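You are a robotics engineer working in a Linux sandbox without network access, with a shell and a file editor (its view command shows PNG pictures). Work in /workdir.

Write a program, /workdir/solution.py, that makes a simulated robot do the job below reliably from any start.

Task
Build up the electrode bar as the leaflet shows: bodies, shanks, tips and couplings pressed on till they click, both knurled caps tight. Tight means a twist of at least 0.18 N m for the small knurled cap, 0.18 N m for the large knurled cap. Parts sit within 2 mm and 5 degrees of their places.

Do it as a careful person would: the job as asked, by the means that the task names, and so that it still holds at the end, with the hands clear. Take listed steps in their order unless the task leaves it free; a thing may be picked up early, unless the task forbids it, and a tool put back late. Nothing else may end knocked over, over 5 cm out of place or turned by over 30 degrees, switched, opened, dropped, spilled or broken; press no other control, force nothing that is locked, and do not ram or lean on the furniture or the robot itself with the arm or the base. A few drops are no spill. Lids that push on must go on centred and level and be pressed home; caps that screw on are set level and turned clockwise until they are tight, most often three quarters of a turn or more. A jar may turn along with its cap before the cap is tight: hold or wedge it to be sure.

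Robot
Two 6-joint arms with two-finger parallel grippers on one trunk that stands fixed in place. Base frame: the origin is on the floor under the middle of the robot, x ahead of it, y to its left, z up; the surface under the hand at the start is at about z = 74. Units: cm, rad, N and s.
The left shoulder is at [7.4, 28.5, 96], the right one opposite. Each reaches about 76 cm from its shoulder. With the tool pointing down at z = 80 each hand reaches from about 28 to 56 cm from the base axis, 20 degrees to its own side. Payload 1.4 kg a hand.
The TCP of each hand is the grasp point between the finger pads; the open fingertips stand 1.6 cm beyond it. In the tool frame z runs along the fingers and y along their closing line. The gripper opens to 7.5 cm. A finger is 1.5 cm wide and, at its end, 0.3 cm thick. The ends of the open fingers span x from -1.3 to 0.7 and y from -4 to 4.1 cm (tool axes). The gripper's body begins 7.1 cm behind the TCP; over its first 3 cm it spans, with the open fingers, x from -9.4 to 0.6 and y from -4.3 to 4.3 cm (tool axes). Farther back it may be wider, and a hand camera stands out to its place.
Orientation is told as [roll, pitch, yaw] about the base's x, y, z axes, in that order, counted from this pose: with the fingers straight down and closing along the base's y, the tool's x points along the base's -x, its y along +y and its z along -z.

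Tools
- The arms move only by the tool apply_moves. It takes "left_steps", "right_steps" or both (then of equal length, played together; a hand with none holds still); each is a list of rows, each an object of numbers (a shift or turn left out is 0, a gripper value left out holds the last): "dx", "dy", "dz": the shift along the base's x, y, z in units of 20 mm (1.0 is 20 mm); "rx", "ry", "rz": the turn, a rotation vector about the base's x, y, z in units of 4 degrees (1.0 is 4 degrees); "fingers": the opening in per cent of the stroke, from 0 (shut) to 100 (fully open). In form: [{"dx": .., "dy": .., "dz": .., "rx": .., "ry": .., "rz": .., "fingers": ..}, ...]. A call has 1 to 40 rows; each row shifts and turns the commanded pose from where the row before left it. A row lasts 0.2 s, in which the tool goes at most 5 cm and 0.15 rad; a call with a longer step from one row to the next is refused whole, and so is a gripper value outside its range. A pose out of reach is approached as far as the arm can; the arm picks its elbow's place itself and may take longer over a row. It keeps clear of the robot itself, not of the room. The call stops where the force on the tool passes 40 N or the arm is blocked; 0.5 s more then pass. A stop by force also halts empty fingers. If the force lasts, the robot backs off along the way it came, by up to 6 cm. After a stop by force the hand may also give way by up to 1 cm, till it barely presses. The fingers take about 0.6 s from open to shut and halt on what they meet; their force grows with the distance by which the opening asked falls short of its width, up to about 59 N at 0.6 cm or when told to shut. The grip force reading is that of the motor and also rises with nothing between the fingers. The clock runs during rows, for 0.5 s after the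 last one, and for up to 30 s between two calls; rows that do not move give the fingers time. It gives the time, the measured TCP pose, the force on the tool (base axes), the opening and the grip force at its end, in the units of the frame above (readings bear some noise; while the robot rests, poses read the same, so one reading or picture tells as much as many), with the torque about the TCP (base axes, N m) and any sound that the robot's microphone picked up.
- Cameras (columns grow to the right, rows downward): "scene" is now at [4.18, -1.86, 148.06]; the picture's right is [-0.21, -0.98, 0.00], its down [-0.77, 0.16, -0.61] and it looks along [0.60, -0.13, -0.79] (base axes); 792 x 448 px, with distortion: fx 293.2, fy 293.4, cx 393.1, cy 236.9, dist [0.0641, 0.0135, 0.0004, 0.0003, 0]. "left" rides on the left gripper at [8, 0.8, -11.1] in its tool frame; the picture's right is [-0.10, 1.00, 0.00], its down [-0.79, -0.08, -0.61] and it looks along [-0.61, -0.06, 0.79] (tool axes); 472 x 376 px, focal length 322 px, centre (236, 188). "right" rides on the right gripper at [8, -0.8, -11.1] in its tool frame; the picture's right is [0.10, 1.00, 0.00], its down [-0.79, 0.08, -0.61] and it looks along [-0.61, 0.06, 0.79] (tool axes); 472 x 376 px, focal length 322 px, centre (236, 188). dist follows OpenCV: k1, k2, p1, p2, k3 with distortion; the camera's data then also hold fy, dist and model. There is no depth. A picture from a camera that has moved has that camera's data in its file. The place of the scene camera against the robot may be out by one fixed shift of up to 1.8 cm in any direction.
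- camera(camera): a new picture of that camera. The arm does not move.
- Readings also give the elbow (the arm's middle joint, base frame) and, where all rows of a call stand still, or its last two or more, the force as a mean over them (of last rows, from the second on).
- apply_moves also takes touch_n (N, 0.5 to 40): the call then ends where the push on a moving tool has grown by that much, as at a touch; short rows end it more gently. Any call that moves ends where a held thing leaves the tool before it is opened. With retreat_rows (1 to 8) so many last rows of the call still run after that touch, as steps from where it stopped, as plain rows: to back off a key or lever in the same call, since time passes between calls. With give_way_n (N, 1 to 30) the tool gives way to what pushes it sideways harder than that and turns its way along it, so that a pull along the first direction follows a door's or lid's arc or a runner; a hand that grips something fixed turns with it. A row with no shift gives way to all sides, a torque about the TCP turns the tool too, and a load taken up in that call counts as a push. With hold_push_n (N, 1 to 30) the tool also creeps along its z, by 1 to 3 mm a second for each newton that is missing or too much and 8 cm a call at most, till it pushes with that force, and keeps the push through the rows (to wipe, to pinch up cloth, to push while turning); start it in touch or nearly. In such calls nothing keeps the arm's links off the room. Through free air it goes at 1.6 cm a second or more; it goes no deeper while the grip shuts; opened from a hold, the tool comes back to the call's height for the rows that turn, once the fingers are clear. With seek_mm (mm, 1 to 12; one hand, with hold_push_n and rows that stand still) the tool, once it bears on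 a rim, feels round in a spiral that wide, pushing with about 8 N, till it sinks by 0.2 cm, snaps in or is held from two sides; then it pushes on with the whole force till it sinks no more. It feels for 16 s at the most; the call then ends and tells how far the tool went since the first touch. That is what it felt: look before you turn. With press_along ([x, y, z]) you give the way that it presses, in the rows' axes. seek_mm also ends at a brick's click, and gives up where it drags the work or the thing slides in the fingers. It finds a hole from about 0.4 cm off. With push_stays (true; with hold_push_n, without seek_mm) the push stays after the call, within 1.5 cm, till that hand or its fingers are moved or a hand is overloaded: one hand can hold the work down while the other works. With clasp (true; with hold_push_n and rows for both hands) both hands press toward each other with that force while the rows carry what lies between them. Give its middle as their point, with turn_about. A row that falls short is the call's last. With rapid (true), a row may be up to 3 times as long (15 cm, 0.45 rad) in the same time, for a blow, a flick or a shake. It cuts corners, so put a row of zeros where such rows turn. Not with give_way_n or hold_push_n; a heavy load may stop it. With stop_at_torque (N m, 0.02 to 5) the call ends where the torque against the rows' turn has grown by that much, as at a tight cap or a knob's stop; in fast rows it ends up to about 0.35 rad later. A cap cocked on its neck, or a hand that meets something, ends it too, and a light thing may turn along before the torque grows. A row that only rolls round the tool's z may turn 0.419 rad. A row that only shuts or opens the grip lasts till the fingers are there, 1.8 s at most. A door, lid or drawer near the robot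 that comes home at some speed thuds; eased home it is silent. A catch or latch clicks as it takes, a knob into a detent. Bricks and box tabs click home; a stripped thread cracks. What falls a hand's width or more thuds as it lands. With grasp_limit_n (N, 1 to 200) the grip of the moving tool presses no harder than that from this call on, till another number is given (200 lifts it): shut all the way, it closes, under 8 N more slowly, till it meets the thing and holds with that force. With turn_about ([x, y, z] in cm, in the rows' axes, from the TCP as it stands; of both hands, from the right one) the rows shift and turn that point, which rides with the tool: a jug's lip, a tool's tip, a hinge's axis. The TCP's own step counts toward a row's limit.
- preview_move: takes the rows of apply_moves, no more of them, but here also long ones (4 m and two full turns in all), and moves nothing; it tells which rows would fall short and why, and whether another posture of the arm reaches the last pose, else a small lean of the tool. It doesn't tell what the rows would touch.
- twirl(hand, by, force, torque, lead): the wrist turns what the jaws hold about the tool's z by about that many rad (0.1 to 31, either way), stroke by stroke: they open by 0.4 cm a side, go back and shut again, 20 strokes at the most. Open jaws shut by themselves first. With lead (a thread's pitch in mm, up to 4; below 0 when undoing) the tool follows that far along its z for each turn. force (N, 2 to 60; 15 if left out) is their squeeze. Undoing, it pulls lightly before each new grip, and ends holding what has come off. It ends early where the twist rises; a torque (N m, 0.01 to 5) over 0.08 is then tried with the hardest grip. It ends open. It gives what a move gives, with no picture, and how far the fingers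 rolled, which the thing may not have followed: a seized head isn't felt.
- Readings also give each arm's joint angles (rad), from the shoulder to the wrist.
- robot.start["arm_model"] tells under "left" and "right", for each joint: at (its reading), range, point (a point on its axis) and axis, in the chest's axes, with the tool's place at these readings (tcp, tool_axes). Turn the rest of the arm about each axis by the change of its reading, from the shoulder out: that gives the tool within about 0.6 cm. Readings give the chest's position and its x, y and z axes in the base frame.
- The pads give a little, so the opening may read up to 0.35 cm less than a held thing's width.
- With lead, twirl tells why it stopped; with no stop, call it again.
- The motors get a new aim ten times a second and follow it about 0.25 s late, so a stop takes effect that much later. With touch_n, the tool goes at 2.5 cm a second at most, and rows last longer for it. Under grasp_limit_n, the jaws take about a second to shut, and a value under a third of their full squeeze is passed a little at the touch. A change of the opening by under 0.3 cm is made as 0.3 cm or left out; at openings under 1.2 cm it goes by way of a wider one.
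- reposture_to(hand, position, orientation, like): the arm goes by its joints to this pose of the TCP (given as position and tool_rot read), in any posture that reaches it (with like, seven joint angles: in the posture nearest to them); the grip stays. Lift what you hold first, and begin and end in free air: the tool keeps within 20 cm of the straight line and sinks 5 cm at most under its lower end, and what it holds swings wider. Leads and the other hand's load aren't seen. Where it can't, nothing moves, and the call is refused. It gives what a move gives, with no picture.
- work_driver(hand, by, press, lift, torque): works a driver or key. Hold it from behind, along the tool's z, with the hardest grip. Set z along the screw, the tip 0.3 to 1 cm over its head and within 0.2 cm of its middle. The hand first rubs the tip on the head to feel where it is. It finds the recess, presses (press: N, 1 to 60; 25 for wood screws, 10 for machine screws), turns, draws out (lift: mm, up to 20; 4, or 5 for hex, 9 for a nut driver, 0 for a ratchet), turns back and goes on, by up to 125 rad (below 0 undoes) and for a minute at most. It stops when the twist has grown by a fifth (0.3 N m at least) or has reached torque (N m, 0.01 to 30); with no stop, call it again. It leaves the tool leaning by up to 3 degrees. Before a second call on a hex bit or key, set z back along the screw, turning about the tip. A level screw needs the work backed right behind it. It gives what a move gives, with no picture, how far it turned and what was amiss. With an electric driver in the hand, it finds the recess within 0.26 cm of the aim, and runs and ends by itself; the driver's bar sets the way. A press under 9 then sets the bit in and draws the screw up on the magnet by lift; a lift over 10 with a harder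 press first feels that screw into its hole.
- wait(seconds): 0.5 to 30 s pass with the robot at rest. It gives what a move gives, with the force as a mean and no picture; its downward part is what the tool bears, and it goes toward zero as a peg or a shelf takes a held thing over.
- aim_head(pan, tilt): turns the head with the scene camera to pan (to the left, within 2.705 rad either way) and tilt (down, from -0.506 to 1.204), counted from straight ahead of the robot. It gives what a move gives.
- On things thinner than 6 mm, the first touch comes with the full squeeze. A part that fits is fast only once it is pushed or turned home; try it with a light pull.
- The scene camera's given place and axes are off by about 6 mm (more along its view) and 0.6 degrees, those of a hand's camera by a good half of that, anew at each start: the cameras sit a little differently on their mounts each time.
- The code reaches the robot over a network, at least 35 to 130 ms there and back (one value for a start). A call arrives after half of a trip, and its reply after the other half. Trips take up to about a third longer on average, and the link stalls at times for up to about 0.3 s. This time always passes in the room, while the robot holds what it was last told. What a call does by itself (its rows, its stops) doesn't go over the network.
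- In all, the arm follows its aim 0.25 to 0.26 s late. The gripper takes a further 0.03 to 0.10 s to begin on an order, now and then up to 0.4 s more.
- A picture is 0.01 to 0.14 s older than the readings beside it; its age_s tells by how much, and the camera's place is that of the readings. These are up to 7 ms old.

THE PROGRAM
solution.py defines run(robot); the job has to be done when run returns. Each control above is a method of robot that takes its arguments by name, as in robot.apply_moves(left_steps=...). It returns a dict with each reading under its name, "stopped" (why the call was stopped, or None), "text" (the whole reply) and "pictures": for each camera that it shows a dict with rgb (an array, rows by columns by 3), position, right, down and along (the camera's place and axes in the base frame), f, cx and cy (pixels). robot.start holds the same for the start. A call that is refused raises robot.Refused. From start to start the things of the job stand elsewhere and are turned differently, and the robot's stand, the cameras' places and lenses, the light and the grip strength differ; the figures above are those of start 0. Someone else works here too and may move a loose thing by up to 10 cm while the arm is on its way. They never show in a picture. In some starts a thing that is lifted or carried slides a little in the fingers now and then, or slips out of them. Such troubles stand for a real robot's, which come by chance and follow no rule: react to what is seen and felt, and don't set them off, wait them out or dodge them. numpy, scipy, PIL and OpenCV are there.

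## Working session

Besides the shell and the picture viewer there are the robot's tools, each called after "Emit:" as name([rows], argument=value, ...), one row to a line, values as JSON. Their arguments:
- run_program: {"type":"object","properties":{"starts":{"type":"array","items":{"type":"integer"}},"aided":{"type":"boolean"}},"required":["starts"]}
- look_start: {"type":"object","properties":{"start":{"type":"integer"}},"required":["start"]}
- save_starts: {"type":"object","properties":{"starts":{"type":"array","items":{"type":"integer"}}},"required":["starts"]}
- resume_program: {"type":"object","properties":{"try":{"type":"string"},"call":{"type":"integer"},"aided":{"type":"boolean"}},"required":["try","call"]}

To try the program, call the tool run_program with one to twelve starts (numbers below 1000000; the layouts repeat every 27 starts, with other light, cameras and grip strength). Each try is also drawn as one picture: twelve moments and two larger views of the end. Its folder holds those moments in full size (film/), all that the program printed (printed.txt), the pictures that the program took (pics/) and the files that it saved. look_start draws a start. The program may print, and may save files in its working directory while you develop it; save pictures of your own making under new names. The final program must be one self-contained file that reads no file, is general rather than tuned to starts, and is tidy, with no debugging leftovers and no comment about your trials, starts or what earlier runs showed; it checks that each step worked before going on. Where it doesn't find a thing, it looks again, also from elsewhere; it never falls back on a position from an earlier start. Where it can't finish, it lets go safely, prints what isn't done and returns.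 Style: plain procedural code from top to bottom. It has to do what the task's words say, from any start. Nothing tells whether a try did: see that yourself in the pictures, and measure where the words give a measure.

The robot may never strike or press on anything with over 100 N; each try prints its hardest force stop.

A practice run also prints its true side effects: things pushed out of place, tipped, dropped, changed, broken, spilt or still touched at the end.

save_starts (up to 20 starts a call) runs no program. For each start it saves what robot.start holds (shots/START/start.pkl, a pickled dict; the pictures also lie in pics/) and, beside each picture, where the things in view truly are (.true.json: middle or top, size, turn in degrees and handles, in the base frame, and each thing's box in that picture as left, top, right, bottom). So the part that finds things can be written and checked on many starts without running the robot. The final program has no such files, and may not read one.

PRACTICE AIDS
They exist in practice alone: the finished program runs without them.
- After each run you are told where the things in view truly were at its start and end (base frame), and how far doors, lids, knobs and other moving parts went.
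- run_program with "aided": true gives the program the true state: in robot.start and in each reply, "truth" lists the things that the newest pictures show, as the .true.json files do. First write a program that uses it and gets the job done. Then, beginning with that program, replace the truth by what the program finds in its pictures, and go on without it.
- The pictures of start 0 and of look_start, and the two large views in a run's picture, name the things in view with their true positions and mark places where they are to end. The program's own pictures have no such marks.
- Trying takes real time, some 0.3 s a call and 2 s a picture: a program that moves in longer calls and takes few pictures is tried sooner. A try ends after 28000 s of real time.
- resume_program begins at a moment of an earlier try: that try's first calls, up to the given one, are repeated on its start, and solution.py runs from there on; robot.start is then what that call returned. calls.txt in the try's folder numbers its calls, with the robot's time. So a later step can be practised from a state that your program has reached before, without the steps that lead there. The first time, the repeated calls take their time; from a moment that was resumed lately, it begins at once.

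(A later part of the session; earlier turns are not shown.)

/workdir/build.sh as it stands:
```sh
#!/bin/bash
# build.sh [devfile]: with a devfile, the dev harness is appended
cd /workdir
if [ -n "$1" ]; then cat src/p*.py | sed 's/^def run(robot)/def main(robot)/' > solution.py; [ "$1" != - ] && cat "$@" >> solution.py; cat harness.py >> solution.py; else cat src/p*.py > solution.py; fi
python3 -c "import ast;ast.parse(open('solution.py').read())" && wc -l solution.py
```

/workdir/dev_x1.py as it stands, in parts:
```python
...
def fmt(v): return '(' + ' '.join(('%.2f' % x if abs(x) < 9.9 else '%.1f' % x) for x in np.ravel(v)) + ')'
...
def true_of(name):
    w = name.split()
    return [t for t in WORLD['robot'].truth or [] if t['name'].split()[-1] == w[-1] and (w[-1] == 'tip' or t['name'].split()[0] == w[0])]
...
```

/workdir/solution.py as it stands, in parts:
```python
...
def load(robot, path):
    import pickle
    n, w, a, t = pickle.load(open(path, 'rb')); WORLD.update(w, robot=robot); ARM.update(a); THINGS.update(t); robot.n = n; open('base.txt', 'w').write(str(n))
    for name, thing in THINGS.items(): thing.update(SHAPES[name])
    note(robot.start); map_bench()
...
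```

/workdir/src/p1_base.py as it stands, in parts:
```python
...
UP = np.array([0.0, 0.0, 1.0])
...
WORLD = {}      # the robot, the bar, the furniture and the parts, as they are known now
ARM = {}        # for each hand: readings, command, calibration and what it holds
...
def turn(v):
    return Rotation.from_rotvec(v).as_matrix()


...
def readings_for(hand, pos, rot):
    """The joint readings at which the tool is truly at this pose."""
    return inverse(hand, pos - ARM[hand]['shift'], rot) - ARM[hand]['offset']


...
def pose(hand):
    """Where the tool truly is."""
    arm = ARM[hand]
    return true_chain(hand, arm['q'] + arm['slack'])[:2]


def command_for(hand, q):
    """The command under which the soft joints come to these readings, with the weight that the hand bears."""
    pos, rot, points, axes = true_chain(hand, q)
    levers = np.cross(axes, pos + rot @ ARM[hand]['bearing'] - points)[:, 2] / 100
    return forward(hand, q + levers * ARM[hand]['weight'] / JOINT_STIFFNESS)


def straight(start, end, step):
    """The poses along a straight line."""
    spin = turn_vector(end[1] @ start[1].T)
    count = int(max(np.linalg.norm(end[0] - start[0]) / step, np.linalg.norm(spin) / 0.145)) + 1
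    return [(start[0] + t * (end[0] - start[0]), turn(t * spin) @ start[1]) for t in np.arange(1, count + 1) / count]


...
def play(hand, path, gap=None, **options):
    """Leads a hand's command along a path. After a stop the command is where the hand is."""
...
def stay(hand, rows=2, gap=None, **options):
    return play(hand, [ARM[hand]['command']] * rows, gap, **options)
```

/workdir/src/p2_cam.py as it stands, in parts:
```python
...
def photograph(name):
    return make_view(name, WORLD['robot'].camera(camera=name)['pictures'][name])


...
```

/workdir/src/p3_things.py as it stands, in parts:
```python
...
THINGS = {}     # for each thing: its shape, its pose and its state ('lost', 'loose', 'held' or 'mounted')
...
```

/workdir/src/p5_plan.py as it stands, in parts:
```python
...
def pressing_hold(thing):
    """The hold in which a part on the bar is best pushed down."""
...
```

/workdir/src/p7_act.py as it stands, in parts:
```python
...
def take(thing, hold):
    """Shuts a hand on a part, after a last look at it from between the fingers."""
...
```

```bash
cd /workdir; cat src/p6_look.py src/p7_act.py
```

```text
# ---------------------------------------------------------------------------------------------- looking round

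def wake(robot):
    WORLD.update(robot=robot, lens={}, clicks=0)
    for name, shape in SHAPES.items():
        THINGS[name] = dict(shape, name=name, state='lost', pos=np.zeros(3), rot=np.eye(3), sunk=0.0)
    for hand in SIDE:
        ARM[hand] = dict(offset=np.zeros(6), shift=np.zeros(3), slack=np.zeros(6), trim=np.zeros(6), mount=nominal_mount(hand),
                         sightings=[], calibrated=False, held=None, weight=0.0, bearing=np.zeros(3))
    note(robot.start)
    for hand, arm in ARM.items():
        arm['command'] = arm['read']
        view = make_view(hand, robot.start['pictures'][hand])
        WORLD['lens'][hand] = dict(f=view['f'], centre=view['centre'], dist=None, size=view['image'].shape[:2])
        fit_mount(hand, [view])


def look(hand, points, distance, earlier=(), gap=0.0):
    """Takes a picture of these points with an empty hand."""
    station = viewpoint(hand, points, distance, earlier, gap)
    park(OTHER[hand])
    travel(hand, *station, gap)
    stay(hand, 1)
    return photograph(hand)


def patch(middle, half):
    """Points on the bench round a place."""
    steps = np.linspace(-half, half, 5)
    return np.array([(middle[0] + x, middle[1] + y, TABLE + 1.5) for x in steps for y in steps])


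def nearer_hand(point):
    return 'left' if point[1] > 0 else 'right'


def find_furniture(scene):
    """Finds the leaflet and the holders in a picture from the head, which is first lined up with the bar."""
    camera = camera_on_bar(scene)
    fit_bar(camera, arm_mask(scene), (8, 6, 4, 3, 2, 2), spread(1.5, 1.5, 1.5, .01, .01, .01))
    scene['pos'], scene['rot'] = compose(WORLD['bar'], camera['pos'], camera['rot'])
    for name in FURNITURE:
        THINGS[name]['state'] = 'lost'
    for name in FURNITURE:
        search([name], [scene])
    map_bench()


def calibrate_hand(hand):
    """Looks at the bar from several sides to learn where the hand truly is. Gives the pictures."""
    arm, views = ARM[hand], []
    line = np.stack(np.meshgrid((-3, 3), np.linspace(-16, 16, 9), [BAR_TOP]), -1).reshape(-1, 3)
    for distance, gap in ((33, 7.5), (28, 0), (26, 3.5), (26, 0), (30, 0), (34, 0)):
        near = line[line[:, 1] * SIDE[hand] > (-20 if distance > 29 else -5)]
        views.append(look(hand, carried(*WORLD['bar'], near), distance, views, gap))
        fit_mount(hand, views)
        place_view(views[-1])
        sight_bar(views[-1], arm_mask(views[-1], 6))
        calibrate()
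        arm['calibrated'] = len(arm['sightings']) > 1
        if len(arm['sightings']) > 3:
            return views
    raise Trouble(f"the {hand} hand can't be calibrated")


def sweep(hand):
    """Pictures of the bench on this hand's side."""
    middle = WORLD['bar'][0]
    places = ((62, 8), (64, 26), (58, 44), (38, 42), (38, 24), (35, 6))
    return [look(hand, patch((x, middle[1] + y * SIDE[hand]), 10), 31) for x, y in places]


def survey():
    """Calibrates both hands and finds everything on the bench."""
    for hand in ('right', 'left'):
        must(play(hand, jointwise(hand, ARM[hand]['q'], readings_for(hand, *parking(hand)))))
    note(WORLD['robot'].aim_head(pan=-0.1, tilt=0.98))
    scene = photograph('scene')
    find_bar(scene)
    find_furniture(scene)
    views = []
    for hand in ARM:
        views += calibrate_hand(hand)
        find_furniture(scene)
        views += sweep(hand)
    for view in views:
        place_view(view)
    for name in FURNITURE:
        THINGS[name].update(settle(THINGS[name], views + [scene]))
    search(list(STEPS), views)
    found = [middle_of(thing)[:2] for thing in THINGS.values() if thing['state'] == 'loose' and thing['name'] != 'leaflet']
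    WORLD['floor'] = ConvexHull(np.vstack(found + [bar_pieces()[1][:, :2]])).equations
    map_bench()


def lost_parts():
    return [name for name in STEPS if THINGS[name]['state'] == 'lost']


def find_again(thing):
    """Looks for a lost part where it was last, then round that place, then all over the bench."""
    last = middle_of(THINGS['black holder'] if 'tube' in thing['name'] and not thing['pos'].any() else thing)
    views = []
    for half, distance in ((6, 22), (12, 32), (12, 32)) if last[0] > 20 else ():
        views.append(look(nearer_hand(last), patch(last, half), distance, views))
        search(lost_parts(), views)
        if thing['state'] != 'lost':
            return
    for hand in (nearer_hand(last), OTHER[nearer_hand(last)]):
        search(lost_parts(), sweep(hand))
        if thing['state'] != 'lost':
            return
    raise Trouble(f"the {thing['name']} is nowhere to be seen")


def examine(thing):
    """Takes close looks at a loose part, till it is plain how it lies."""
    views = []
    map_bench()
    for _ in range(3):
        points = np.vstack(pieces_of(thing))[::7]
        views.append(look(nearer_hand(points[0]), points + 0.3 * UP, 19, views))
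        found = settle(thing, views)
        print('  examine', fmt(middle_of(found)), 'fit %.2f seen %.2f lead %.2f' % (found['fit'], found['seen'], found['lead']), off_truth(found), snap(views[-1], found))  #D
        if found['fit'] > 0.5 and found['seen'] > 0.4:
            thing.update(found)
            if found['lead'] > 0.1:
                return
        elif found['seen'] > 0.4:
            break
    if found['fit'] <= 0.5:
        thing['state'] = 'lost'
        search(lost_parts(), views)
        raise Trouble(f"the {thing['name']} isn't where it was")


# ---------------------------------------------------------------------------------------------- handling

def raised(station, height):
    return station[0] + height * UP, station[1]


def holder_of(thing):
    return next((hand for hand, arm in ARM.items() if arm['held'] == thing['name']), None)


def track(thing):
    """Sets a held part's pose from its hand's."""
    thing['pos'], thing['rot'] = compose(pose(holder_of(thing)), *thing['grasp'])
    return thing


def tool_for(thing, grasp, near):
    """The tool pose that holds the part by this grasp, turned round its axis as little as can be from a given one."""
    axis = (near[1] @ grasp[1])[:, 2]
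    tilt = np.cross(axis, thing['rot'][:, 2])
    rot = turn(unit(tilt) * angle_between(axis, thing['rot'][:, 2])) @ near[1]
    return thing['pos'] - rot @ grasp[0], rot


def between_fingers(tool, thing):
    """The part's pose in the tool frame, once the fingers have centred it."""
    pos, rot = relative(tool, thing['pos'], thing['rot'])
    return pos * [1, 0, 1], about(1, np.arctan2(rot[0, 2], rot[2, 2]))


def measure_held(thing, view):
    """Finds how a part sits in the fingers, from the picture of the hand that holds it."""
    tool = view['tools'][view['name']]
    track(thing)
    mask = clutter(view, thing)[0]
    if thing['colour'] != 'dark':
        mask &= ~arm_mask(view, 4) | grown(mask & ~arm_mask(view, 4), 6)
    both = np.kron(np.eye(2), tool[1])
    prior = both @ spread(0.25, 0.08, 0.25, 0.01, 0.05, 0.01) @ both.T
    guesses = [thing, refine(thing, view, prior, (0.4, 0.25, 0.15), mask)]
    found = max((sharpen(guess, view, prior, thing, 0 * mask) for guess in guesses), key=lambda guess: guess['fit'])
    print('  held %.2f' % found['fit'], fmt(change_of(thing, found)[:3] @ tool[1]), '%.1fdeg' % np.degrees(change_of(thing, found)[3:] @ tool[1][:, 1]), off_truth(found), snap(view, found))  #D
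    if found['fit'] > 0.5:
        thing['grasp'] = relative(tool, found['pos'], found['rot'])


def take(thing, hold):
    """Shuts a hand on a part, after a last look at it from between the fingers."""
    hand, arm = hold['hand'], ARM[hold['hand']]
    park(OTHER[hand])
    map_bench()
    travel(hand, *backed(*hold['tool'], BACK_OFF), hold['gap'])
    reach(hand, *backed(*hold['tool'], BACK_OFF), 0.3)
    view = photograph(hand)
    if thing['state'] == 'loose':
        found = refine(thing, view, resting_prior(thing, 0.2))
        fit = found['fit']  #D
        if found['fit'] < 0.5:
            print('  take failed', fit, snap(view, found))  #D
            thing['examined'] = False
            raise Trouble(f"the {thing['name']} isn't between the fingers")
        found = sharpen(found, view, resting_prior(thing, 0.2), thing, arm_mask(view))
        print('  take %.2f %.2f' % (fit, found['fit']), fmt(change_of(thing, found)[:3]), off_truth(found), snap(view, found))  #D
    else:
        found = dict(thing, **dict(zip(('pos', 'rot'), compose(local_bar(view), *relative(WORLD['bar'], thing['pos'], thing['rot'])))))
    tool = tool_for(found, hold['grasp']['pose'], hold['tool'])
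    reach(hand, *backed(*tool, 1.5), 0.2, step=1.0)
    reach(hand, *tool, 0.15, step=0.8)
    grasp = between_fingers(pose(hand), found)
    must(stay(hand, 1, 0.0))
    width = 2 * grip_drum(thing)[2]
    show(hand, 'shut %.2f' % width, tool)  #D
    if abs(arm['gap'] - width) > 0.3:
        back_away(hand, hold['gap'])
        thing['examined'] = False
        raise Trouble(f"the fingers didn't close on the {thing['name']}")
    thing['grasp'] = grasp
    arm.update(held=thing['name'], bearing=grasp[0] + grasp[1] @ thing['middle'])


def back_away(hand, gap, push=0.0):
    """Eases off to a light push, opens the fingers and draws them back."""
    arm = ARM[hand]
    arm.update(held=None, weight=-push, trim=np.zeros(6))
    eased = command_for(hand, arm['q'])
    play(hand, straight(arm['command'], eased, 1.0) + [eased])
    stay(hand, 1, gap)
    arm['weight'] = 0.0
    move(hand, *backed(*pose(hand), BACK_OFF), step=1.0)


def pick(thing, hold):
    hand = hold['hand']
    take(thing, hold)
    height = thing['sunk'] + 2
    thing.update(state='held', sunk=0.0)
    ARM[hand]['weight'] = weight_of(thing)
    must(move(hand, *raised(pose(hand), height), step=0.8, pause=2))
    measure_held(thing, photograph(hand))


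def set_down(thing, hold, place):
    """Puts a held part on the bench, to be taken anew."""
    hand = hold['hand']
    travel(hand, *raised(hold['tool'], 2))
    reach(hand, *raised(hold['tool'], 2), 0.3)
    measure_held(thing, photograph(hand))
    tool = tool_for(place, thing['grasp'], hold['tool'])
    reach(hand, *raised(tool, 0.7), 0.2, step=0.8)
    must(move(hand, *raised(tool, -0.5), step=0.3, pause=1))
    show(hand, 'down', tool)  #D
    middle = middle_of(track(thing))
    thing.update(placed(thing, np.r_[middle[:2], middle_of(place)[2]], place['rot']), state='loose', examined=False)
    back_away(hand, hold['gap'])


def local_bar(view):
    """The bar's pose as a hand's picture shows it. Near this posture it cancels what the arm's model misses."""
    mask = arm_mask(view, 4)
    for thing in THINGS.values():
        if thing['state'] != 'lost' and thing['name'] != 'leaflet':
            mask |= grown(paint(np.zeros_like(mask), view, pieces_of(track(thing) if holder_of(thing) else thing)), 4)
    camera = sight_bar(view, mask)
    if camera is None:
        print('  no sighting')  #D
        return WORLD['bar']
    calibrate()
    place_view(view)
    return compose((view['pos'], view['rot']), *inverted(camera['pos'], camera['rot']))


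SEARCH = [(0, 0)] + [(r * np.cos(a), r * np.sin(a)) for r, count in ((0.2, 6), (0.38, 10))
                     for a in np.arange(count) * 2 * np.pi / count]


def insert(thing, hold):
    """Lowers a held part into or onto its place. Where it meets a rim, it is tried a little to each side."""
    hand = hold['hand']
    entries = STEPS[thing['name']][2]
    travel(hand, *raised(hold['tool'], entries[0] + 1.3))
    reach(hand, *raised(hold['tool'], entries[0] + 1.3), 0.3)
    view = photograph(hand)
    seat = seat_of(thing['name'], local_bar(view))
    print('  seat', fmt(seat['pos'] - seat_of(thing['name'])['pos']), fmt(np.degrees(seat['rot'][:2, 2])))  #D
    measure_held(thing, view)
    tool = tool_for(seat, thing['grasp'], hold['tool'])
    for entry in entries:
        for x, y in SEARCH:
            aim = (tool[0] + [x, y, 0], tool[1])
            reach(hand, *raised(aim, entry + 0.6), 0.08, thing['grasp'][0], 0.8)
            before = track(thing)['pos'] - seat['pos']  #D
            must(move(hand, *raised(aim, max(entry - 1.4, -0.4)), step=0.25, pause=1))
            height = track(thing)['pos'][2] - seat['pos'][2]
            print('  peck', entry, fmt([x, y]), 'from', fmt(before), 'to', fmt(thing['pos'] - seat['pos']), 'F', fmt(ARM[hand]['force']))  #D
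            if height < entry - 0.55:
                tool = aim
                break
        else:
            raise Trouble(f"the {thing['name']} doesn't go in")
    must(move(hand, *raised(tool, -0.5), step=0.4, pause=1))
    print('  in', fmt(track(thing)['pos'] - seat['pos']), 'F', fmt(ARM[hand]['force']))  #D
    thing.update(seat_of(thing['name']), state='set')
    if STEPS[thing['name']][3] != 'press' or lever(*pose(hand)) > 8:
        back_away(hand, hold['gap'])
        photograph(hand)  #D
        print('  left', off_truth(thing))  #D


def press(thing):
    """Pushes a part straight down, harder and harder and twisting it a little, till it clicks."""
    clicks = 1 + sum(THINGS[name]['state'] == 'mounted' and step[3] == 'press' for name, step in STEPS.items())
    if not holder_of(thing):
        take(thing, pressing_hold(thing))
    hand = holder_of(thing)
    arm = ARM[hand]
    pos, rot = pose(hand)
    axis = pos + rot @ arm['bearing']
    r0 = arm['read'][0]; print('  lever %.1f reach %.1f' % (lever(pos, rot), np.linalg.norm(pos[:2] - [6, 30 * SIDE[hand]])))  #D
    for force in (10, 15, 19, 23, 27, 30, 33, 36):
        arm['weight'] = -force
        twists = about(2, np.array([0, 0, 1, 1, 0, -1, -1, 0, 0]) * (0.05 if force > 20 else 0))
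        path = [command_for(hand, readings_for(hand, axis + twist @ (pos - axis), twist @ rot)) for twist in twists[:9 if force > 20 else 4]]
        reply = play(hand, straight(arm['command'], path[0], 0.7) + path)
        print('  press', force, fmt(arm['force']), fmt(reply[hand + '_moment']), 'moved', fmt(arm['read'][0] - r0), [t['centre'][2] for t in true_of(thing['name'])])  #D
        if WORLD['clicks'] >= clicks or reply['stopped'] or np.linalg.norm(arm['force']) > 35:
            break
    arm['q'] = readings_for(hand, pos, rot)
    back_away(hand, 2 * grip_drum(thing)[2] + 1.2, 2.0)
    photograph(hand)  #D
    print('  left', off_truth(thing))  #D
    if WORLD['clicks'] < clicks:
        raise Trouble(f"the {thing['name']} didn't click")


def advance(thing):
    """Does the next thing that a part needs."""
    if thing['state'] == 'lost':
        find_again(thing)
    elif thing['state'] == 'set':
        {'press': press, 'screw': screw, None: lambda thing: None}[STEPS[thing['name']][3]](thing)
        thing['state'] = 'mounted'
    elif thing['state'] == 'loose' and not thing.get('examined'):
        examine(thing)
        thing['examined'] = True
    else:
        leg = plan(thing, seat_of(thing['name']), holder_of(thing))
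        print('  plan', described(leg))  #D
        if np.isinf(leg['cost']):
            raise Trouble(f"there is no way to bring the {thing['name']} to its place")
        if thing['state'] == 'loose':
            pick(thing, leg['pick'])
        elif leg['place'] is None:
            insert(thing, leg['drop'])
        else:
            set_down(thing, leg['drop'], leg['place'])


def recover(thing):
    """After a step that failed: finds out whether a held part is still there, and gets the hand clear."""
    hand = holder_of(thing)
    if hand and ARM[hand]['gap'] < 2 * grip_drum(thing)[2] - 0.35:
        track(thing).update(state='lost')
        ARM[hand].update(held=None, weight=0.0)
    elif hand and thing['state'] == 'held':
        move(hand, *raised(pose(hand), 2), step=0.8, pause=2)
        measure_held(thing, photograph(hand))
    elif hand:
        back_away(hand, ARM[hand]['gap'] + 1.2)


def mount(thing):
    """Sees a part through to its place. Gives up after some failed steps."""
    troubles = 0
    for _ in range(40):
        try:
            if thing['state'] == 'set': save(thing['name'] + ' set')  #D
            advance(thing)
        except Trouble as trouble:
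            print('  TROUBLE', trouble, WORLD['robot'].n)  #D
            troubles += 1
            recover(thing)
        if thing['state'] == 'mounted' or troubles > 3:
            break
    return thing['state'] == 'mounted'


def screw(thing):
    hold, stroke = turning_hold(thing)
    print('  turning', hold['hand'], np.degrees(hold['grasp']['slant']), hold['grasp']['level'], hold['cost'], np.degrees(stroke))
    raise NotImplementedError
```

```bash
cd /workdir; cat dev_x1.py harness.py
```

```text
def save(tag):
    import pickle
    pickle.dump((WORLD['robot'].n, {k: v for k, v in WORLD.items() if k not in ('robot', 'heights')}, ARM, THINGS), open(f"state_{tag.replace(' ', '_')}.pkl", 'wb')); open('saved.txt', 'a').write(f"{tag} {WORLD['robot'].n}\n")
def load(robot, path):
    import pickle
    n, w, a, t = pickle.load(open(path, 'rb')); WORLD.update(w, robot=robot); ARM.update(a); THINGS.update(t); robot.n = n; open('base.txt', 'w').write(str(n))
    for name, thing in THINGS.items(): thing.update(SHAPES[name])
    note(robot.start); map_bench()
def fmt(v): return '(' + ' '.join(('%.2f' % x if abs(x) < 9.9 else '%.1f' % x) for x in np.ravel(v)) + ')'
def show(hand, tag, target=None):
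    p, r = pose(hand); a = ARM[hand]
    print(f"  #{WORLD['robot'].n}", tag, fmt(p) if target is None else 'err ' + fmt(p - target[0]) + ' %.1fdeg' % np.degrees(np.linalg.norm(turn_vector(r @ target[1].T))), 'gap', a['gap'])
def true_of(name):
    w = name.split()
    return [t for t in WORLD['robot'].truth or [] if t['name'].split()[-1] == w[-1] and (w[-1] == 'tip' or t['name'].split()[0] == w[0])]
def off_truth(thing):
    c = true_of(thing['name']); m = middle_of(thing)
    if not c: return ''
    u = min(c, key=lambda u: np.linalg.norm(u['centre'] - m))
    return 'T[%s t%.0f/%d]' % (' '.join('%.2f' % x for x in m - u['centre']), np.degrees(angle_between(thing['rot'][:, 2], UP)), u['tilt'])
def snap(view, thing, half=4.0, size=240):
    import os
    os.makedirs('snap', exist_ok=True)
    m = middle_of(thing); c = project(view, m); r = max(half, .7 * thing['extent']) * view['f'] / np.linalg.norm(m - view['pos']); k = size / (2 * r)
    M = np.array([[-k, 0, size / 2 + k * c[0]], [0, -k, size / 2 + k * c[1]]])
    im = cv2.warpAffine(np.clip(view['image'], 0, 255).astype(np.uint8), M, (size, size), flags=cv2.INTER_CUBIC)
    for p in outline(view, thing)[1]: cv2.circle(im, tuple(int(round(x)) for x in M @ np.r_[p, 1]), 0, (255, 0, 255), 1)
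    cv2.imwrite('snap/%04d.png' % WORLD['robot'].n, im[..., ::-1])
    import pickle
    pickle.dump(({k: v for k, v in view.items() if k not in ('image', 'colours')}, {k: v for k, v in WORLD.items() if k not in ('robot', 'heights')}, ARM, THINGS, thing, WORLD['robot'].truth), open('snap/%04d.pkl' % WORLD['robot'].n, 'wb'))
    return '#%d' % WORLD['robot'].n
def described(leg):
    def d(h): return '%s s%.0f l%.1f c%.1f yaw%.0f' % (h['hand'][0], np.degrees(h['grasp']['slant']), h['grasp']['level'], h['cost'], np.degrees(np.arctan2(-h['tool'][1][1, 0], -h['tool'][1][0, 0])))
    return '%.1f %s -> %s %s' % (leg['cost'], d(leg['pick']), d(leg['drop']), '' if leg['place'] is None else fmt(middle_of(leg['place'])))
def report():
    for h, a in ARM.items(): print(h, len(a['sightings']), fmt(np.degrees(a['offset'])), fmt(a['shift']), fmt(a['mount'][0]))
    print('bar', fmt(WORLD['bar'][0]), fmt(np.degrees(turn_vector(WORLD['bar'][1]))), 'lost', lost_parts())
def x_do(names):
    for name in names:
        print('==', name, 't', WORLD['robot'].t)
        if not mount(THINGS[name]): print('GAVE UP'); break
        save(name)


def run(robot):
    import sys, pickle, time, traceback
    np.set_printoptions(precision=2, suppress=True, linewidth=200)
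    real = sys.stdout; sys.stdout = open('out.txt', 'w', buffering=1); t0 = time.time()
    f = open('log.pkl', 'wb'); pickle.dump(('start', {}, robot.start), f)
    class Proxy:
        Refused = robot.Refused; start = robot.start; n = 0; truth = robot.start.get('truth'); t = 0
        def __getattr__(s, name):
            def g(**k):
                r = getattr(robot, name)(**k); s.n += 1
                pickle.dump((name, k, r), f); f.flush()
                if r.get('truth'): s.truth = r['truth']
                s.t = r.get('time', s.t)
                ex = [l for l in r['text'].split('\n') if not l.startswith(('time', 'left_', 'right_', 'chest', 'head', 'left joints', 'right joints', 'taken', 'stops so far'))]
                if ex: print(f'   !! #{s.n} t={s.t}', name, {a: b for a, b in k.items() if 'steps' not in a}, ex)
                return r
            return g
    try:
        main(Proxy())
    except Exception:
        print(traceback.format_exc()); print('CRASH', file=real)
    print('real', round(time.time() - t0), 'cpu', round(time.process_time())); sys.stdout = real
```

```bash
cd /workdir; python3 -c "
import pickle
print(pickle.load(open('runs/014_start4/state_small_body_set.pkl','rb'))[0])"; tail -5 solution.py; tail -40 runs/014_start4/out.txt | cut -c1-200; tail -5 runs/014_start4/calls.txt
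```

```text
153
    try:
        main(Proxy())
    except Exception:
        print(traceback.format_exc()); print('CRASH', file=real)
    print('real', round(time.time() - t0), 'cpu', round(time.process_time())); sys.stdout = real
  held 0.76 (-0.03 0.00 0.09) -0.0deg T[0.47 -0.03 0.13 t0/1] #107
  peck 1.57 (0.00 0.00) from (-0.05 -0.02 2.16) to (0.12 0.15 0.36) F (-0.60 0.70 0.00)
  in (0.16 0.21 0.18) F (-2.00 -0.80 3.80)
  left T[0.26 -0.23 -0.10 t0/0]
  #122 shut 2.48 err (-0.04 -0.01 0.03) 0.2deg gap 2.52
  lever 0.2 reach 50.5
  press 10 (1.40 -1.20 9.30) (0.05 0.02 0.00) moved (-0.01 0.09 -0.14) [78.9]
  press 15 (-1.90 1.00 13.4) (-0.01 -0.07 -0.01) moved (-0.07 0.11 -0.21) [78.9]
  press 19 (0.20 -0.70 18.3) (0.00 -0.09 0.01) moved (-0.10 0.12 -0.27) [78.9]
  press 23 (1.20 -1.30 22.4) (0.02 -0.06 -0.07) moved (-0.21 0.21 -0.39) [78.9]
  press 27 (1.50 -0.60 25.4) (0.01 -0.15 -0.14) moved (-0.29 0.29 -0.51) [78.9]
  press 30 (1.40 -0.20 27.8) (-0.04 -0.16 -0.15) moved (-0.39 0.31 -0.75) [78.9]
   !! #129 t=217.5 apply_moves {} ['stopped in row 5 (left hand): the arm was blocked (hand on something outside); the commanded pose is now the measured one']
  press 33 (2.50 -1.90 1.50) (-0.01 0.04 0.00) moved (-0.04 0.03 -0.01) [78.9]
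  left T[0.26 -0.23 -0.10 t0/0]
  TROUBLE the small body didn't click 133
  #143 shut 2.48 err (0.05 -0.05 -0.01) 0.2deg gap 2.52
  lever 0.1 reach 50.6
  press 10 (0.80 -0.40 13.2) (-0.06 -0.05 0.00) moved (-0.11 0.05 -0.19) [78.9]
  press 15 (-0.50 0.70 17.9) (-0.08 -0.07 0.01) moved (-0.15 0.05 -0.25) [78.9]
  press 19 (-1.60 0.40 20.4) (-0.06 -0.12 0.04) moved (-0.18 0.05 -0.33) [78.9]
  press 23 (0.20 -0.20 25.0) (-0.18 -0.09 -0.06) moved (-0.40 0.16 -0.53) [78.9]
  press 27 (1.00 -0.60 28.2) (-0.15 -0.15 -0.11) moved (-0.46 0.29 -0.75) [78.9]
   !! #149 t=245.3 apply_moves {} ['stopped in row 4 (left hand): the arm was blocked (hand on something outside); the commanded pose is now the measured one']
  press 30 (2.00 -0.70 1.60) (0.03 0.05 0.01) moved (-0.10 0.03 0.03) [78.9]
  left T[0.26 -0.23 -0.10 t0/0]
  TROUBLE the small body didn't click 153
  #162 shut 2.48 err (0.01 -0.03 0.06) 0.1deg gap 2.52
  lever 0.1 reach 50.5
  press 10 (0.90 -1.30 13.1) (-0.02 -0.01 -0.02) moved (-0.05 0.08 -0.20) [78.9]
  press 15 (-0.70 0.80 17.9) (-0.11 -0.01 0.01) moved (-0.07 0.12 -0.29) [78.9]
  press 19 (0.50 -0.60 21.9) (-0.09 -0.10 -0.02) moved (-0.15 0.09 -0.33) [78.9]
  press 23 (0.60 -0.40 24.7) (-0.08 -0.10 -0.07) moved (-0.27 0.24 -0.53) [78.9]
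  press 27 (3.00 -2.30 29.2) (-0.09 -0.11 -0.11) moved (-0.38 0.28 -0.76) [78.9]
   !! #168 t=272.2 apply_moves {} ['stopped in row 5 (left hand): the arm was blocked (hand on something outside); the commanded pose is now the measured one']
  press 30 (2.70 -1.30 1.70) (-0.03 0.03 0.01) moved (-0.05 0.03 0.01) [78.9]
  left T[0.26 -0.23 -0.10 t0/0]
  TROUBLE the small body didn't click 172
GAVE UP
real 251 cpu 42
168 272.2 s apply_moves
169 273.3 s apply_moves
170 274.3 s apply_moves
171 275.7 s apply_moves
172 275.8 s camera
```

Emit:
resume_program(try="014_start4", call=153, aided=true)

```text
start 4: the program ran to its end; ended at 473 s after 110 calls; force stops 0; side effects: el body small is still touched; picture: runs/015_start4/film.png
truly, at the start (base frame, cm): long water tube middle [43.0, 27.6, 78.5], turned -89.0 degrees; small insulating bush middle [38.9, -34.6, 75.4], turned -122.0 degrees; small ceramic pin middle [69.5, -22.9, 76.1], turned 94.0 degrees; large insulating bush middle [63.0, -16.5, 75.4], turned -33.0 degrees; large ceramic pin middle [38.0, -27.2, 76.1], turned -10.0 degrees; long copper shank middle [36.6, 24.7, 75.1], turned 28.0 degrees; domed welding tip middle [32.7, 25.6, 75.1], turned 13.0 degrees; short copper shank middle [55.3, 9.8, 75.1], turned -98.0 degrees; domed welding tip middle [36.9, -3.0, 75.1], turned 135.0 degrees; small electrode body middle [45.9, -40.5, 75.3], turned -56.0 degrees; small knurled cap middle [58.7, 4.9, 75.4], turned 150.0 degrees; large electrode body middle [64.6, -34.5, 75.7], turned -54.0 degrees; large knurled cap middle [38.3, -14.6, 75.4], turned -143.0 degrees; blue water coupling middle [32.3, 10.3, 75.0], turned -125.0 degrees; red water coupling middle [52.4, 8.3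, 75.8], turned -35.0 degrees; black shank holder middle [49.0, 24.9, 75.4], turned -89.0 degrees
truly, at the end (base frame, cm): small insulating bush middle [38.9, -34.6, 75.4], turned -122.0 degrees; small ceramic pin middle [69.5, -22.9, 76.1], turned 94.0 degrees; large insulating bush middle [63.0, -16.5, 75.4], turned -33.0 degrees; large ceramic pin middle [38.0, -27.2, 76.1], turned -10.0 degrees; long copper shank middle [36.6, 24.7, 75.1], turned 28.0 degrees; domed welding tip middle [32.7, 25.6, 75.1], turned 13.0 degrees; short copper shank middle [55.3, 9.8, 75.1], turned -98.0 degrees; domed welding tip middle [36.9, -3.0, 75.1], turned 135.0 degrees; small electrode body middle [50.5, 0.8, 80.4], turned -161.0 degrees; small knurled cap middle [58.7, 4.9, 75.4], turned 150.0 degrees; large electrode body middle [64.6, -34.5, 75.7], turned -54.0 degrees; large knurled cap middle [38.3, -14.6, 75.4], turned -143.0 degrees; blue water coupling middle [32.3, 10.3, 75.0], turned -125.0 degrees; red water coupling middle [52.4, 8.3, 75.8], turned -35.0 degrees; leaflet middle [73.9, 9.5, 87.3], turned -90.0 degrees; black shank holder middle [49.0, 24.9, 75.4], turned -89.0 degrees
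```

```bash
cd /workdir; cat runs/015_start4/out.txt | cut -c1-260
```

```text
left 10.0 2.75
  #165 shut 2.48 err (-0.09 0.01 0.06) 0.3deg gap 2.52
[47.92  2.1  80.39]
 | 8 78.9/0/-159  | 14 78.9/0/-159  | 18 78.9/0/-159  | 22 78.9/0/-159  | 27 78.9/1/-159 
pull 10 80.6/2/-159 | 9 80.4/3/-166  | 14 80.4/2/-166  | 18 80.4/2/-166  | 22 80.4/2/-166  | 27 80.4/2/-166 
pull 4 80.4/2/-166 | 9 80.4/2/-173  | 15 80.4/2/-173  | 20 80.4/2/-173  | 23 80.4/2/-173  | 27 80.4/2/-173 
pull 4 80.4/2/-173 | 9 80.4/2/180  | 14 80.4/2/180  | 19 80.4/2/180  | 24 80.4/2/180  | 26 80.4/1/180 
pull 4 80.4/2/179 | 9 80.4/2/172  | 15 80.4/2/172  | 18 80.4/2/172  | 22 80.4/2/172  | 28 80.4/1/172 
pull 4 80.4/2/172 | 9 80.4/2/165  | 15 80.4/2/165  | 19 80.4/2/165  | 22 80.4/2/165  | 26 80.4/2/165 
pull 4 80.4/3/165 | 9 80.4/3/158  | 15 80.4/3/158  | 19 80.4/3/158  | 22 80.4/3/159  | 26 80.4/3/159 
pull 4 80.4/4/159 | 8 80.4/2/-152  | 16 80.4/2/-152  | 18 80.4/1/-153  | 22 80.4/0/-153  | 26 80.4/0/-153 
pull 4 80.5/0/-153 | 9 80.4/1/-146  | 14 80.4/1/-146  | 18 80.4/1/-146  | 22 80.4/1/-146  | 26 80.4/1/-146 
pull 4 80.5/1/-146 | 9 80.4/1/-139  | 14 80.4/1/-139  | 18 80.4/1/-139  | 22 80.4/1/-139  | 27 80.4/1/-139 
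pull 4 80.4/2/-139 | 10 80.4/1/-160  | 14 80.4/1/-160  | 18 80.4/1/-160  | 21 80.4/0/-160  | 26 80.4/0/-160 
real 220 cpu 1
```

```bash
cd /workdir; cat > tmp/snaps.py <<'E'
import pickle, glob, sys, numpy as np
for f in sorted(glob.glob('runs/0*/log.pkl')):
    if f < 'runs/003': continue
    recs=[]
    with open(f,'rb') as h:
        while True:
            try: recs.append(pickle.load(h))
            except Exception: break
    for i,(n,k,r) in enumerate(recs):
        if r.get('heard'):
            hand='left' if 'left_steps' in k else 'right'
            t=[(t['name'],t['centre'],t['yaw'],t['tilt']) for t in (r.get('truth') or []) if 'body' in t['name'] and t['centre'][2]>78]
            print(f.split('/')[1],i,r['heard'],hand,r[hand+'_force'],r[hand+'_finger_gap'],t)
E
python3 tmp/snaps.py; python3 - <<'E'
import json
t=json.load(open('/workdir/shots/1/pics/000_scene.true.json'))
print(type(t)); 
for x in (t if isinstance(t,list) else t['things'])[:40]: print({k:v for k,v in x.items() if k!='box'})
E
```

```text
<class 'dict'>
{'name': 'long water tube', 'centre': [44.2, 20.0, 78.5], 'size': [0.7, 0.7, 7.8], 'yaw': -82.0, 'tilt': 0, 'foot_top_z': [74.6, 82.4]}
{'name': 'short water tube', 'centre': [50.1, 20.9, 77.5], 'size': [0.7, 0.7, 5.8], 'yaw': -82.0, 'tilt': 0, 'foot_top_z': [74.6, 80.4]}
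{'name': 'small insulating bush', 'centre': [33.6, 13.2, 75.4], 'size': [1.4, 1.4, 2.8], 'yaw': 108.0, 'tilt': 0, 'foot_top_z': [74.0, 76.8]}
{'name': 'small ceramic pin', 'centre': [40.8, -41.1, 76.1], 'size': [1.3, 1.3, 4.2], 'yaw': -112.0, 'tilt': 0, 'foot_top_z': [74.0, 78.2]}
{'name': 'large insulating bush', 'centre': [57.5, -0.9, 75.4], 'size': [1.8, 1.8, 2.8], 'yaw': -105.0, 'tilt': 0, 'foot_top_z': [74.0, 76.8]}
{'name': 'large ceramic pin', 'centre': [42.3, -48.1, 76.1], 'size': [1.7, 1.7, 4.2], 'yaw': -52.0, 'tilt': 0, 'foot_top_z': [74.0, 78.2]}
{'name': 'long copper shank', 'centre': [42.5, 10.1, 75.1], 'size': [2.2, 2.2, 7.6], 'yaw': -36.0, 'tilt': 90, 'foot_top_z': [74.0, 76.2]}
{'name': 'domed welding tip', 'centre': [70.0, 11.4, 75.1], 'size': [2.0, 2.0, 2.3], 'yaw': 151.0, 'tilt': 0, 'foot_top_z': [74.0, 76.3]}
{'name': 'short copper shank', 'centre': [52.4, 28.4, 75.1], 'size': [2.2, 2.2, 5.6], 'yaw': -18.0, 'tilt': 90, 'foot_top_z': [74.0, 76.2]}
{'name': 'domed welding tip', 'centre': [32.8, 6.7, 75.1], 'size': [2.0, 2.0, 2.3], 'yaw': -144.0, 'tilt': 0, 'foot_top_z': [74.0, 76.3]}
{'name': 'small knurled cap', 'centre': [35.3, -28.3, 75.4], 'size': [2.6, 2.6, 2.8], 'yaw': 118.0, 'tilt': 0, 'foot_top_z': [74.0, 76.8]}
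{'name': 'large electrode body', 'centre': [58.9, -25.3, 75.7], 'size': [3.4, 3.4, 4.4], 'yaw': -128.0, 'tilt': 90, 'foot_top_z': [74.0, 77.4]}
{'name': 'large knurled cap', 'centre': [42.3, -30.9, 75.4], 'size': [3.4, 3.4, 2.8], 'yaw': -171.0, 'tilt': 0, 'foot_top_z': [74.0, 76.8]}
{'name': 'blue water coupling', 'centre': [32.7, -1.3, 75.0], 'size': [2.0, 2.0, 4.8], 'yaw': -33.0, 'tilt': 90, 'foot_top_z': [74.0, 76.0]}
{'name': 'red water coupling', 'centre': [39.8, 4.5, 75.0], 'size': [2.0, 2.0, 4.8], 'yaw': -177.0, 'tilt': 90, 'foot_top_z': [74.0, 76.0]}
{'name': 'black shank holder', 'centre': [50.5, 18.1, 75.4], 'size': [10.4, 17.0, 2.8], 'yaw': -82.0, 'tilt': 0, 'foot_top_z': [74.0, 76.8]}Traceback (most recent call last):
  File "/workdir/tmp/snaps.py", line 9, in <module>
    for i,(n,k,r) in enumerate(recs):
          ^^^^^^^
ValueError: too many values to unpack (expected 3)
```

```bash
cd /workdir; sed -i 's/for i,(n,k,r) in enumerate(recs):/for i,rec in enumerate(recs):\n        if len(rec)!=3: continue\n        n,k,r=rec\n        if not isinstance(r,dict): continue/' tmp/snaps.py; python3 tmp/snaps.py; ls runs
```

```text
011_start1 60 snap left [-13.3, 17.8, 23.8] 3.29 [('large electrode body', [48.0, -14.2, 78.8], 178.0, 1)]
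012_start3 131 snap right [3.4, 0.9, 2.6] 3.72 [('small electrode body', [48.0, -7.8, 78.8], -176.0, 0)]
013_start1 10 snap right [1.2, 0.7, 13.9] 2.52 [('small electrode body', [48.0, -7.8, 78.8], 169.0, 0)]
013_start1 84 snap right [1.3, 0.5, 22.5] 3.36 [('small electrode body', [48.0, -7.8, 78.8], 169.0, 0), ('large electrode body', [48.0, -14.2, 78.8], 166.0, 0)]
013_start1 85 pop right [-0.8, 0.4, 0.2] 3.36 [('small electrode body', [48.0, -7.8, 78.8], 169.0, 0), ('large electrode body', [48.0, -14.2, 78.8], 166.0, 0)]
013_start1 87 snap right [-2.2, -0.3, 0.4] 4.44 [('small electrode body', [48.0, -7.8, 78.8], 169.0, 0), ('large electrode body', [48.0, -14.2, 78.8], 166.0, 0)]
014_start1 134 snap right [2.3, 1.6, 18.7] 2.52 [('small electrode body', [48.0, -7.8, 78.8], 170.0, 0)]
014_start1 195 snap right [-2.6, -0.9, 16.8] 3.33 [('small electrode body', [48.0, -7.8, 78.8], 170.0, 0), ('large electrode body', [48.0, -14.2, 78.8], 179.0, 0)]
002_start1
003_start0
004_start0
006_start0
006_start27
006_start54
007_start0
008_start1
008_start2
009_start1
010_start1
011_start1
012_start1
012_start3
013_start1
014_start1
014_start4
015_start4
```

```bash
cd /workdir; cat > dev_m.py <<'E'
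def main(robot):
    load(robot, '/workdir/runs/014_start4/state_small_body_set.pkl')
    thing = THINGS['small body']; hold = pressing_hold(thing)
    take(thing, hold); hand = hold['hand']; arm = ARM[hand]; photograph(hand)
    pos0, rot0 = pose(hand); axis = thing['pos'] + 1.0 * UP; print(pos0, axis)
    def T(): t = true_of('small body')[0]; return f"{t['centre']}/{t['tilt']}/{t['yaw']:.0f}"
    def go(force, v, tag):
        tw = turn(np.radians(v)); arm['weight'] = -force
        c = command_for(hand, readings_for(hand, axis + tw @ (pos0 - axis), tw @ rot0))
        r = play(hand, [c2 for c2 in straight(arm['command'], c, .7)] + [c] * 3)
        print(tag, force, v, fmt(arm['force']), fmt(r[hand + '_moment']), T(), r.get('heard') or '')
        return WORLD['clicks'] > 0
    for f in (10, 16, 21): go(f, (0, 0, 0), 'ramp')
    for v in ((0, 0, 6), (0, 0, 12), (0, 0, 18), (0, 0, 6), (0, 0, -6), (0, 0, -12), (0, 0, -18), (0, 0, 0)):
        if go(21, v, 'twist'): return
    for v in ((2, 0, 0), (4, 0, 0), (-2, 0, 0), (-4, 0, 0), (0, 2, 0), (0, 4, 0), (0, -2, 0), (0, -4, 0), (0, 0, 0)):
        if go(21, v, 'rock'): return
E
./build.sh dev_x1.py dev_m.py
```

```text
1754 solution.py
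```

Emit:
resume_program(try="014_start4", call=153, aided=true)

```text
start 4: the program ran to its end; ended at 293 s after 32 calls; force stops 0; side effects: el body small is still touched; picture: runs/016_start4/film.png
truly, at the start (base frame, cm): long water tube middle [43.0, 27.6, 78.5], turned -89.0 degrees; small insulating bush middle [38.9, -34.6, 75.4], turned -122.0 degrees; small ceramic pin middle [69.5, -22.9, 76.1], turned 94.0 degrees; large insulating bush middle [63.0, -16.5, 75.4], turned -33.0 degrees; large ceramic pin middle [38.0, -27.2, 76.1], turned -10.0 degrees; long copper shank middle [36.6, 24.7, 75.1], turned 28.0 degrees; domed welding tip middle [32.7, 25.6, 75.1], turned 13.0 degrees; short copper shank middle [55.3, 9.8, 75.1], turned -98.0 degrees; domed welding tip middle [36.9, -3.0, 75.1], turned 135.0 degrees; small electrode body middle [45.9, -40.5, 75.3], turned -56.0 degrees; small knurled cap middle [58.7, 4.9, 75.4], turned 150.0 degrees; large electrode body middle [64.6, -34.5, 75.7], turned -54.0 degrees; large knurled cap middle [38.3, -14.6, 75.4], turned -143.0 degrees; blue water coupling middle [32.3, 10.3, 75.0], turned -125.0 degrees; red water coupling middle [52.4, 8.3, 75.8], turned -35.0 degrees; black shank holder middle [49.0, 24.9, 75.4], turned -89.0 degrees
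truly, at the end (base frame, cm): small insulating bush middle [38.9, -34.6, 75.4], turned -122.0 degrees; small ceramic pin middle [69.5, -22.9, 76.1], turned 94.0 degrees; large insulating bush middle [63.0, -16.5, 75.4], turned -33.0 degrees; large ceramic pin middle [38.0, -27.2, 76.1], turned -10.0 degrees; long copper shank middle [36.6, 24.7, 75.1], turned 28.0 degrees; domed welding tip middle [32.7, 25.6, 75.1], turned 13.0 degrees; short copper shank middle [55.3, 9.8, 75.1], turned -98.0 degrees; domed welding tip middle [36.9, -3.0, 75.1], turned 135.0 degrees; small electrode body middle [48.0, 2.2, 78.9], turned -160.0 degrees; small knurled cap middle [58.7, 4.9, 75.4], turned 150.0 degrees; large electrode body middle [64.6, -34.5, 75.7], turned -54.0 degrees; large knurled cap middle [38.3, -14.6, 75.4], turned -143.0 degrees; blue water coupling middle [32.3, 10.3, 75.0], turned -125.0 degrees; red water coupling middle [52.4, 8.3, 75.8], turned -35.0 degrees; black shank holder middle [49.0, 24.9, 75.4], turned -89.0 degrees; leaflet middle [73.9, 9.5, 87.3], turned -90.0 degrees
```

```bash
cd /workdir; cat runs/016_start4/out.txt | cut -c1-260
```

```text
  #164 shut 2.48 err (0.03 -0.06 0.05) 0.1deg gap 2.52
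[48.01  1.99 80.37] [48.26  1.97 77.63]
ramp 10 (0, 0, 0) (-1.80 2.00 11.6) (-0.08 -0.05 -0.02) [48.0, 2.2, 78.9]/0/-159 
ramp 16 (0, 0, 0) (1.60 -1.00 18.4) (-0.06 -0.07 0.01) [48.0, 2.2, 78.9]/0/-159 
ramp 21 (0, 0, 0) (0.00 0.70 23.1) (-0.13 -0.08 0.03) [48.0, 2.2, 78.9]/0/-159 
twist 21 (0, 0, 6) (-1.30 1.50 23.0) (-0.04 -0.07 -0.09) [48.0, 2.2, 78.9]/0/-153 
twist 21 (0, 0, 12) (-0.60 1.40 23.6) (-0.07 -0.11 -0.12) [48.0, 2.2, 78.9]/0/-148 
twist 21 (0, 0, 18) (0.80 0.10 23.0) (-0.02 -0.05 -0.13) [48.0, 2.2, 78.9]/0/-142 
twist 21 (0, 0, 6) (1.30 -0.10 23.8) (0.04 -0.12 0.14) [48.0, 2.2, 78.9]/0/-152 
twist 21 (0, 0, -6) (0.40 0.20 23.0) (0.01 -0.12 0.08) [48.0, 2.2, 78.9]/0/-163 
twist 21 (0, 0, -12) (-0.50 0.60 23.1) (-0.07 0.02 0.09) [48.0, 2.2, 78.9]/0/-170 
twist 21 (0, 0, -18) (0.30 0.00 22.9) (-0.04 0.04 0.09) [48.0, 2.2, 78.9]/0/-175 
twist 21 (0, 0, 0) (0.30 -0.30 24.2) (-0.06 -0.10 -0.09) [48.0, 2.2, 78.9]/0/-159 
rock 21 (2, 0, 0) (-1.10 2.70 22.5) (-0.25 -0.06 -0.06) [48.0, 2.2, 78.9]/1/-159 
rock 21 (4, 0, 0) (-1.20 2.80 23.6) (-0.36 0.04 -0.07) [48.0, 2.1, 78.9]/2/-159 
rock 21 (-2, 0, 0) (1.00 -1.60 23.8) (0.24 -0.14 0.03) [48.0, 2.2, 78.9]/2/-159 
rock 21 (-4, 0, 0) (1.00 -2.60 22.3) (0.51 -0.21 0.07) [47.9, 2.2, 78.9]/3/-159 
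rock 21 (0, 2, 0) (-2.70 1.40 22.6) (0.04 -0.27 0.02) [48.0, 2.2, 78.9]/1/-159 
rock 21 (0, 4, 0) (-1.70 1.30 23.1) (0.09 -0.28 0.07) [48.0, 2.2, 78.9]/2/-159 
rock 21 (0, -2, 0) (1.40 -0.50 24.0) (-0.16 0.01 0.01) [48.0, 2.2, 78.9]/2/-159 
rock 21 (0, -4, 0) (1.40 0.00 24.0) (-0.24 0.15 -0.03) [47.9, 2.2, 78.9]/3/-159 
rock 21 (0, 0, 0) (-1.20 2.50 22.7) (-0.13 -0.10 -0.04) [48.0, 2.2, 78.9]/0/-160 
real 32 cpu 1
```

```bash
cd /workdir; python3 - <<'E'
import pickle, numpy as np
from scipy.spatial.transform import Rotation as R
for f in ('runs/014_start4/state_small_body_set.pkl','runs/014_start1/state_survey.pkl'):
    n,w,a,t=pickle.load(open(f,'rb')); print(f,w['bar'][0],np.degrees(R.from_matrix(w['bar'][1]).as_rotvec()))
E
ls start0/pics tmp | head -120
```

```text
runs/014_start4/state_small_body_set.pkl [48.18903756 -1.2275227  73.99721276] [ 0.          0.         -1.29268045]
runs/014_start1/state_survey.pkl [ 48.14519823 -11.3341068   73.9971545 ] [ 0.         0.        -0.4986878]
start0/pics:
000_left.json
000_left.png
000_right.json
000_right.png
000_scene.json
000_scene.png

tmp:
a.png
b.png
barfit.pkl
col.py
fing.py
fingfit.py
m.png
med_left.png
med_right.png
prof.pkl
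prof.py
prof2.py
sight006.pkl
snaps.py
src_v1
t1.py
t10.py
t11.py
t12.py
t13.py
t14.py
t15.py
t16.py
t17.py
t18.py
t2.py
t3.py
t4.py
t5.py
t6.py
t7.py
t8.py
t9.py
```

```bash
cd /workdir; cat > dev_m.py <<'E'
def main(robot):
    load(robot, '/workdir/runs/014_start4/state_small_body_set.pkl')
    thing = THINGS['small body']; hold = pressing_hold(thing)
    take(thing, hold); hand = hold['hand']; arm = ARM[hand]; photograph(hand)
    pos0, rot0 = pose(hand); axis = thing['pos'] + 1.0 * UP; print(pos0, axis)
    def T(): t = true_of('small body')[0]; return f"{t['centre']}/{t['tilt']}/{t['yaw']:.0f} {t['foot_top_z']}"
    def go(force, v, tag):
        tw = turn(np.radians(v)); arm['weight'] = -force
        c = command_for(hand, readings_for(hand, axis + tw @ (pos0 - axis), tw @ rot0))
        r = play(hand, [c2 for c2 in straight(arm['command'], c, .7)] + [c] * 3)
        print(tag, force, v, fmt(arm['force']), fmt(r[hand + '_moment']), T(), r.get('heard') or '')
        return WORLD['clicks'] > 0
    for f in (10, 16, 21): go(f, (0, 0, 0), 'ramp')
    for a in (-10, -20, -26, -32, -38, -45, -52, -60, -30, 0):
        if go(21, (0, 0, a), 'twist'): return
    go(2, (0, 0, 0), 'ease')
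    for f in (15, 22, 30):
        r = stay(hand, 12, hold_push_n=f); print('hold', f, fmt(arm['force']), fmt(r[hand + '_moment']), T(), r.get('heard') or '')
        if WORLD['clicks']: return
E
./build.sh dev_x1.py dev_m.py
```

```text
1756 solution.py
```

Emit:
resume_program(try="014_start4", call=153, aided=true)

```text
start 4: the program ran to its end; ended at 294 s after 28 calls; force stops 0; side effects: el body small is still touched; picture: runs/017_start4/film.png
truly, at the start (base frame, cm): long water tube middle [43.0, 27.6, 78.5], turned -89.0 degrees; small insulating bush middle [38.9, -34.6, 75.4], turned -122.0 degrees; small ceramic pin middle [69.5, -22.9, 76.1], turned 94.0 degrees; large insulating bush middle [63.0, -16.5, 75.4], turned -33.0 degrees; large ceramic pin middle [38.0, -27.2, 76.1], turned -10.0 degrees; long copper shank middle [36.6, 24.7, 75.1], turned 28.0 degrees; domed welding tip middle [32.7, 25.6, 75.1], turned 13.0 degrees; short copper shank middle [55.3, 9.8, 75.1], turned -98.0 degrees; domed welding tip middle [36.9, -3.0, 75.1], turned 135.0 degrees; small electrode body middle [45.9, -40.5, 75.3], turned -56.0 degrees; small knurled cap middle [58.7, 4.9, 75.4], turned 150.0 degrees; large electrode body middle [64.6, -34.5, 75.7], turned -54.0 degrees; large knurled cap middle [38.3, -14.6, 75.4], turned -143.0 degrees; blue water coupling middle [32.3, 10.3, 75.0], turned -125.0 degrees; red water coupling middle [52.4, 8.3, 75.8], turned -35.0 degrees; black shank holder middle [49.0, 24.9, 75.4], turned -89.0 degrees
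truly, at the end (base frame, cm): small insulating bush middle [38.9, -34.6, 75.4], turned -122.0 degrees; small ceramic pin middle [69.5, -22.9, 76.1], turned 94.0 degrees; large insulating bush middle [63.0, -16.5, 75.4], turned -33.0 degrees; large ceramic pin middle [38.0, -27.2, 76.1], turned -10.0 degrees; long copper shank middle [36.6, 24.7, 75.1], turned 28.0 degrees; domed welding tip middle [32.7, 25.6, 75.1], turned 13.0 degrees; short copper shank middle [55.3, 9.8, 75.1], turned -98.0 degrees; domed welding tip middle [36.9, -3.0, 75.1], turned 135.0 degrees; small electrode body middle [48.0, 2.2, 78.9], turned -160.0 degrees; small knurled cap middle [58.7, 4.9, 75.4], turned 150.0 degrees; large electrode body middle [64.6, -34.5, 75.7], turned -54.0 degrees; large knurled cap middle [38.3, -14.6, 75.4], turned -143.0 degrees; blue water coupling middle [32.3, 10.3, 75.0], turned -125.0 degrees; red water coupling middle [52.4, 8.3, 75.8], turned -35.0 degrees; black shank holder middle [49.0, 24.9, 75.4], turned -89.0 degrees; leaflet middle [73.9, 9.5, 87.3], turned -90.0 degrees
```

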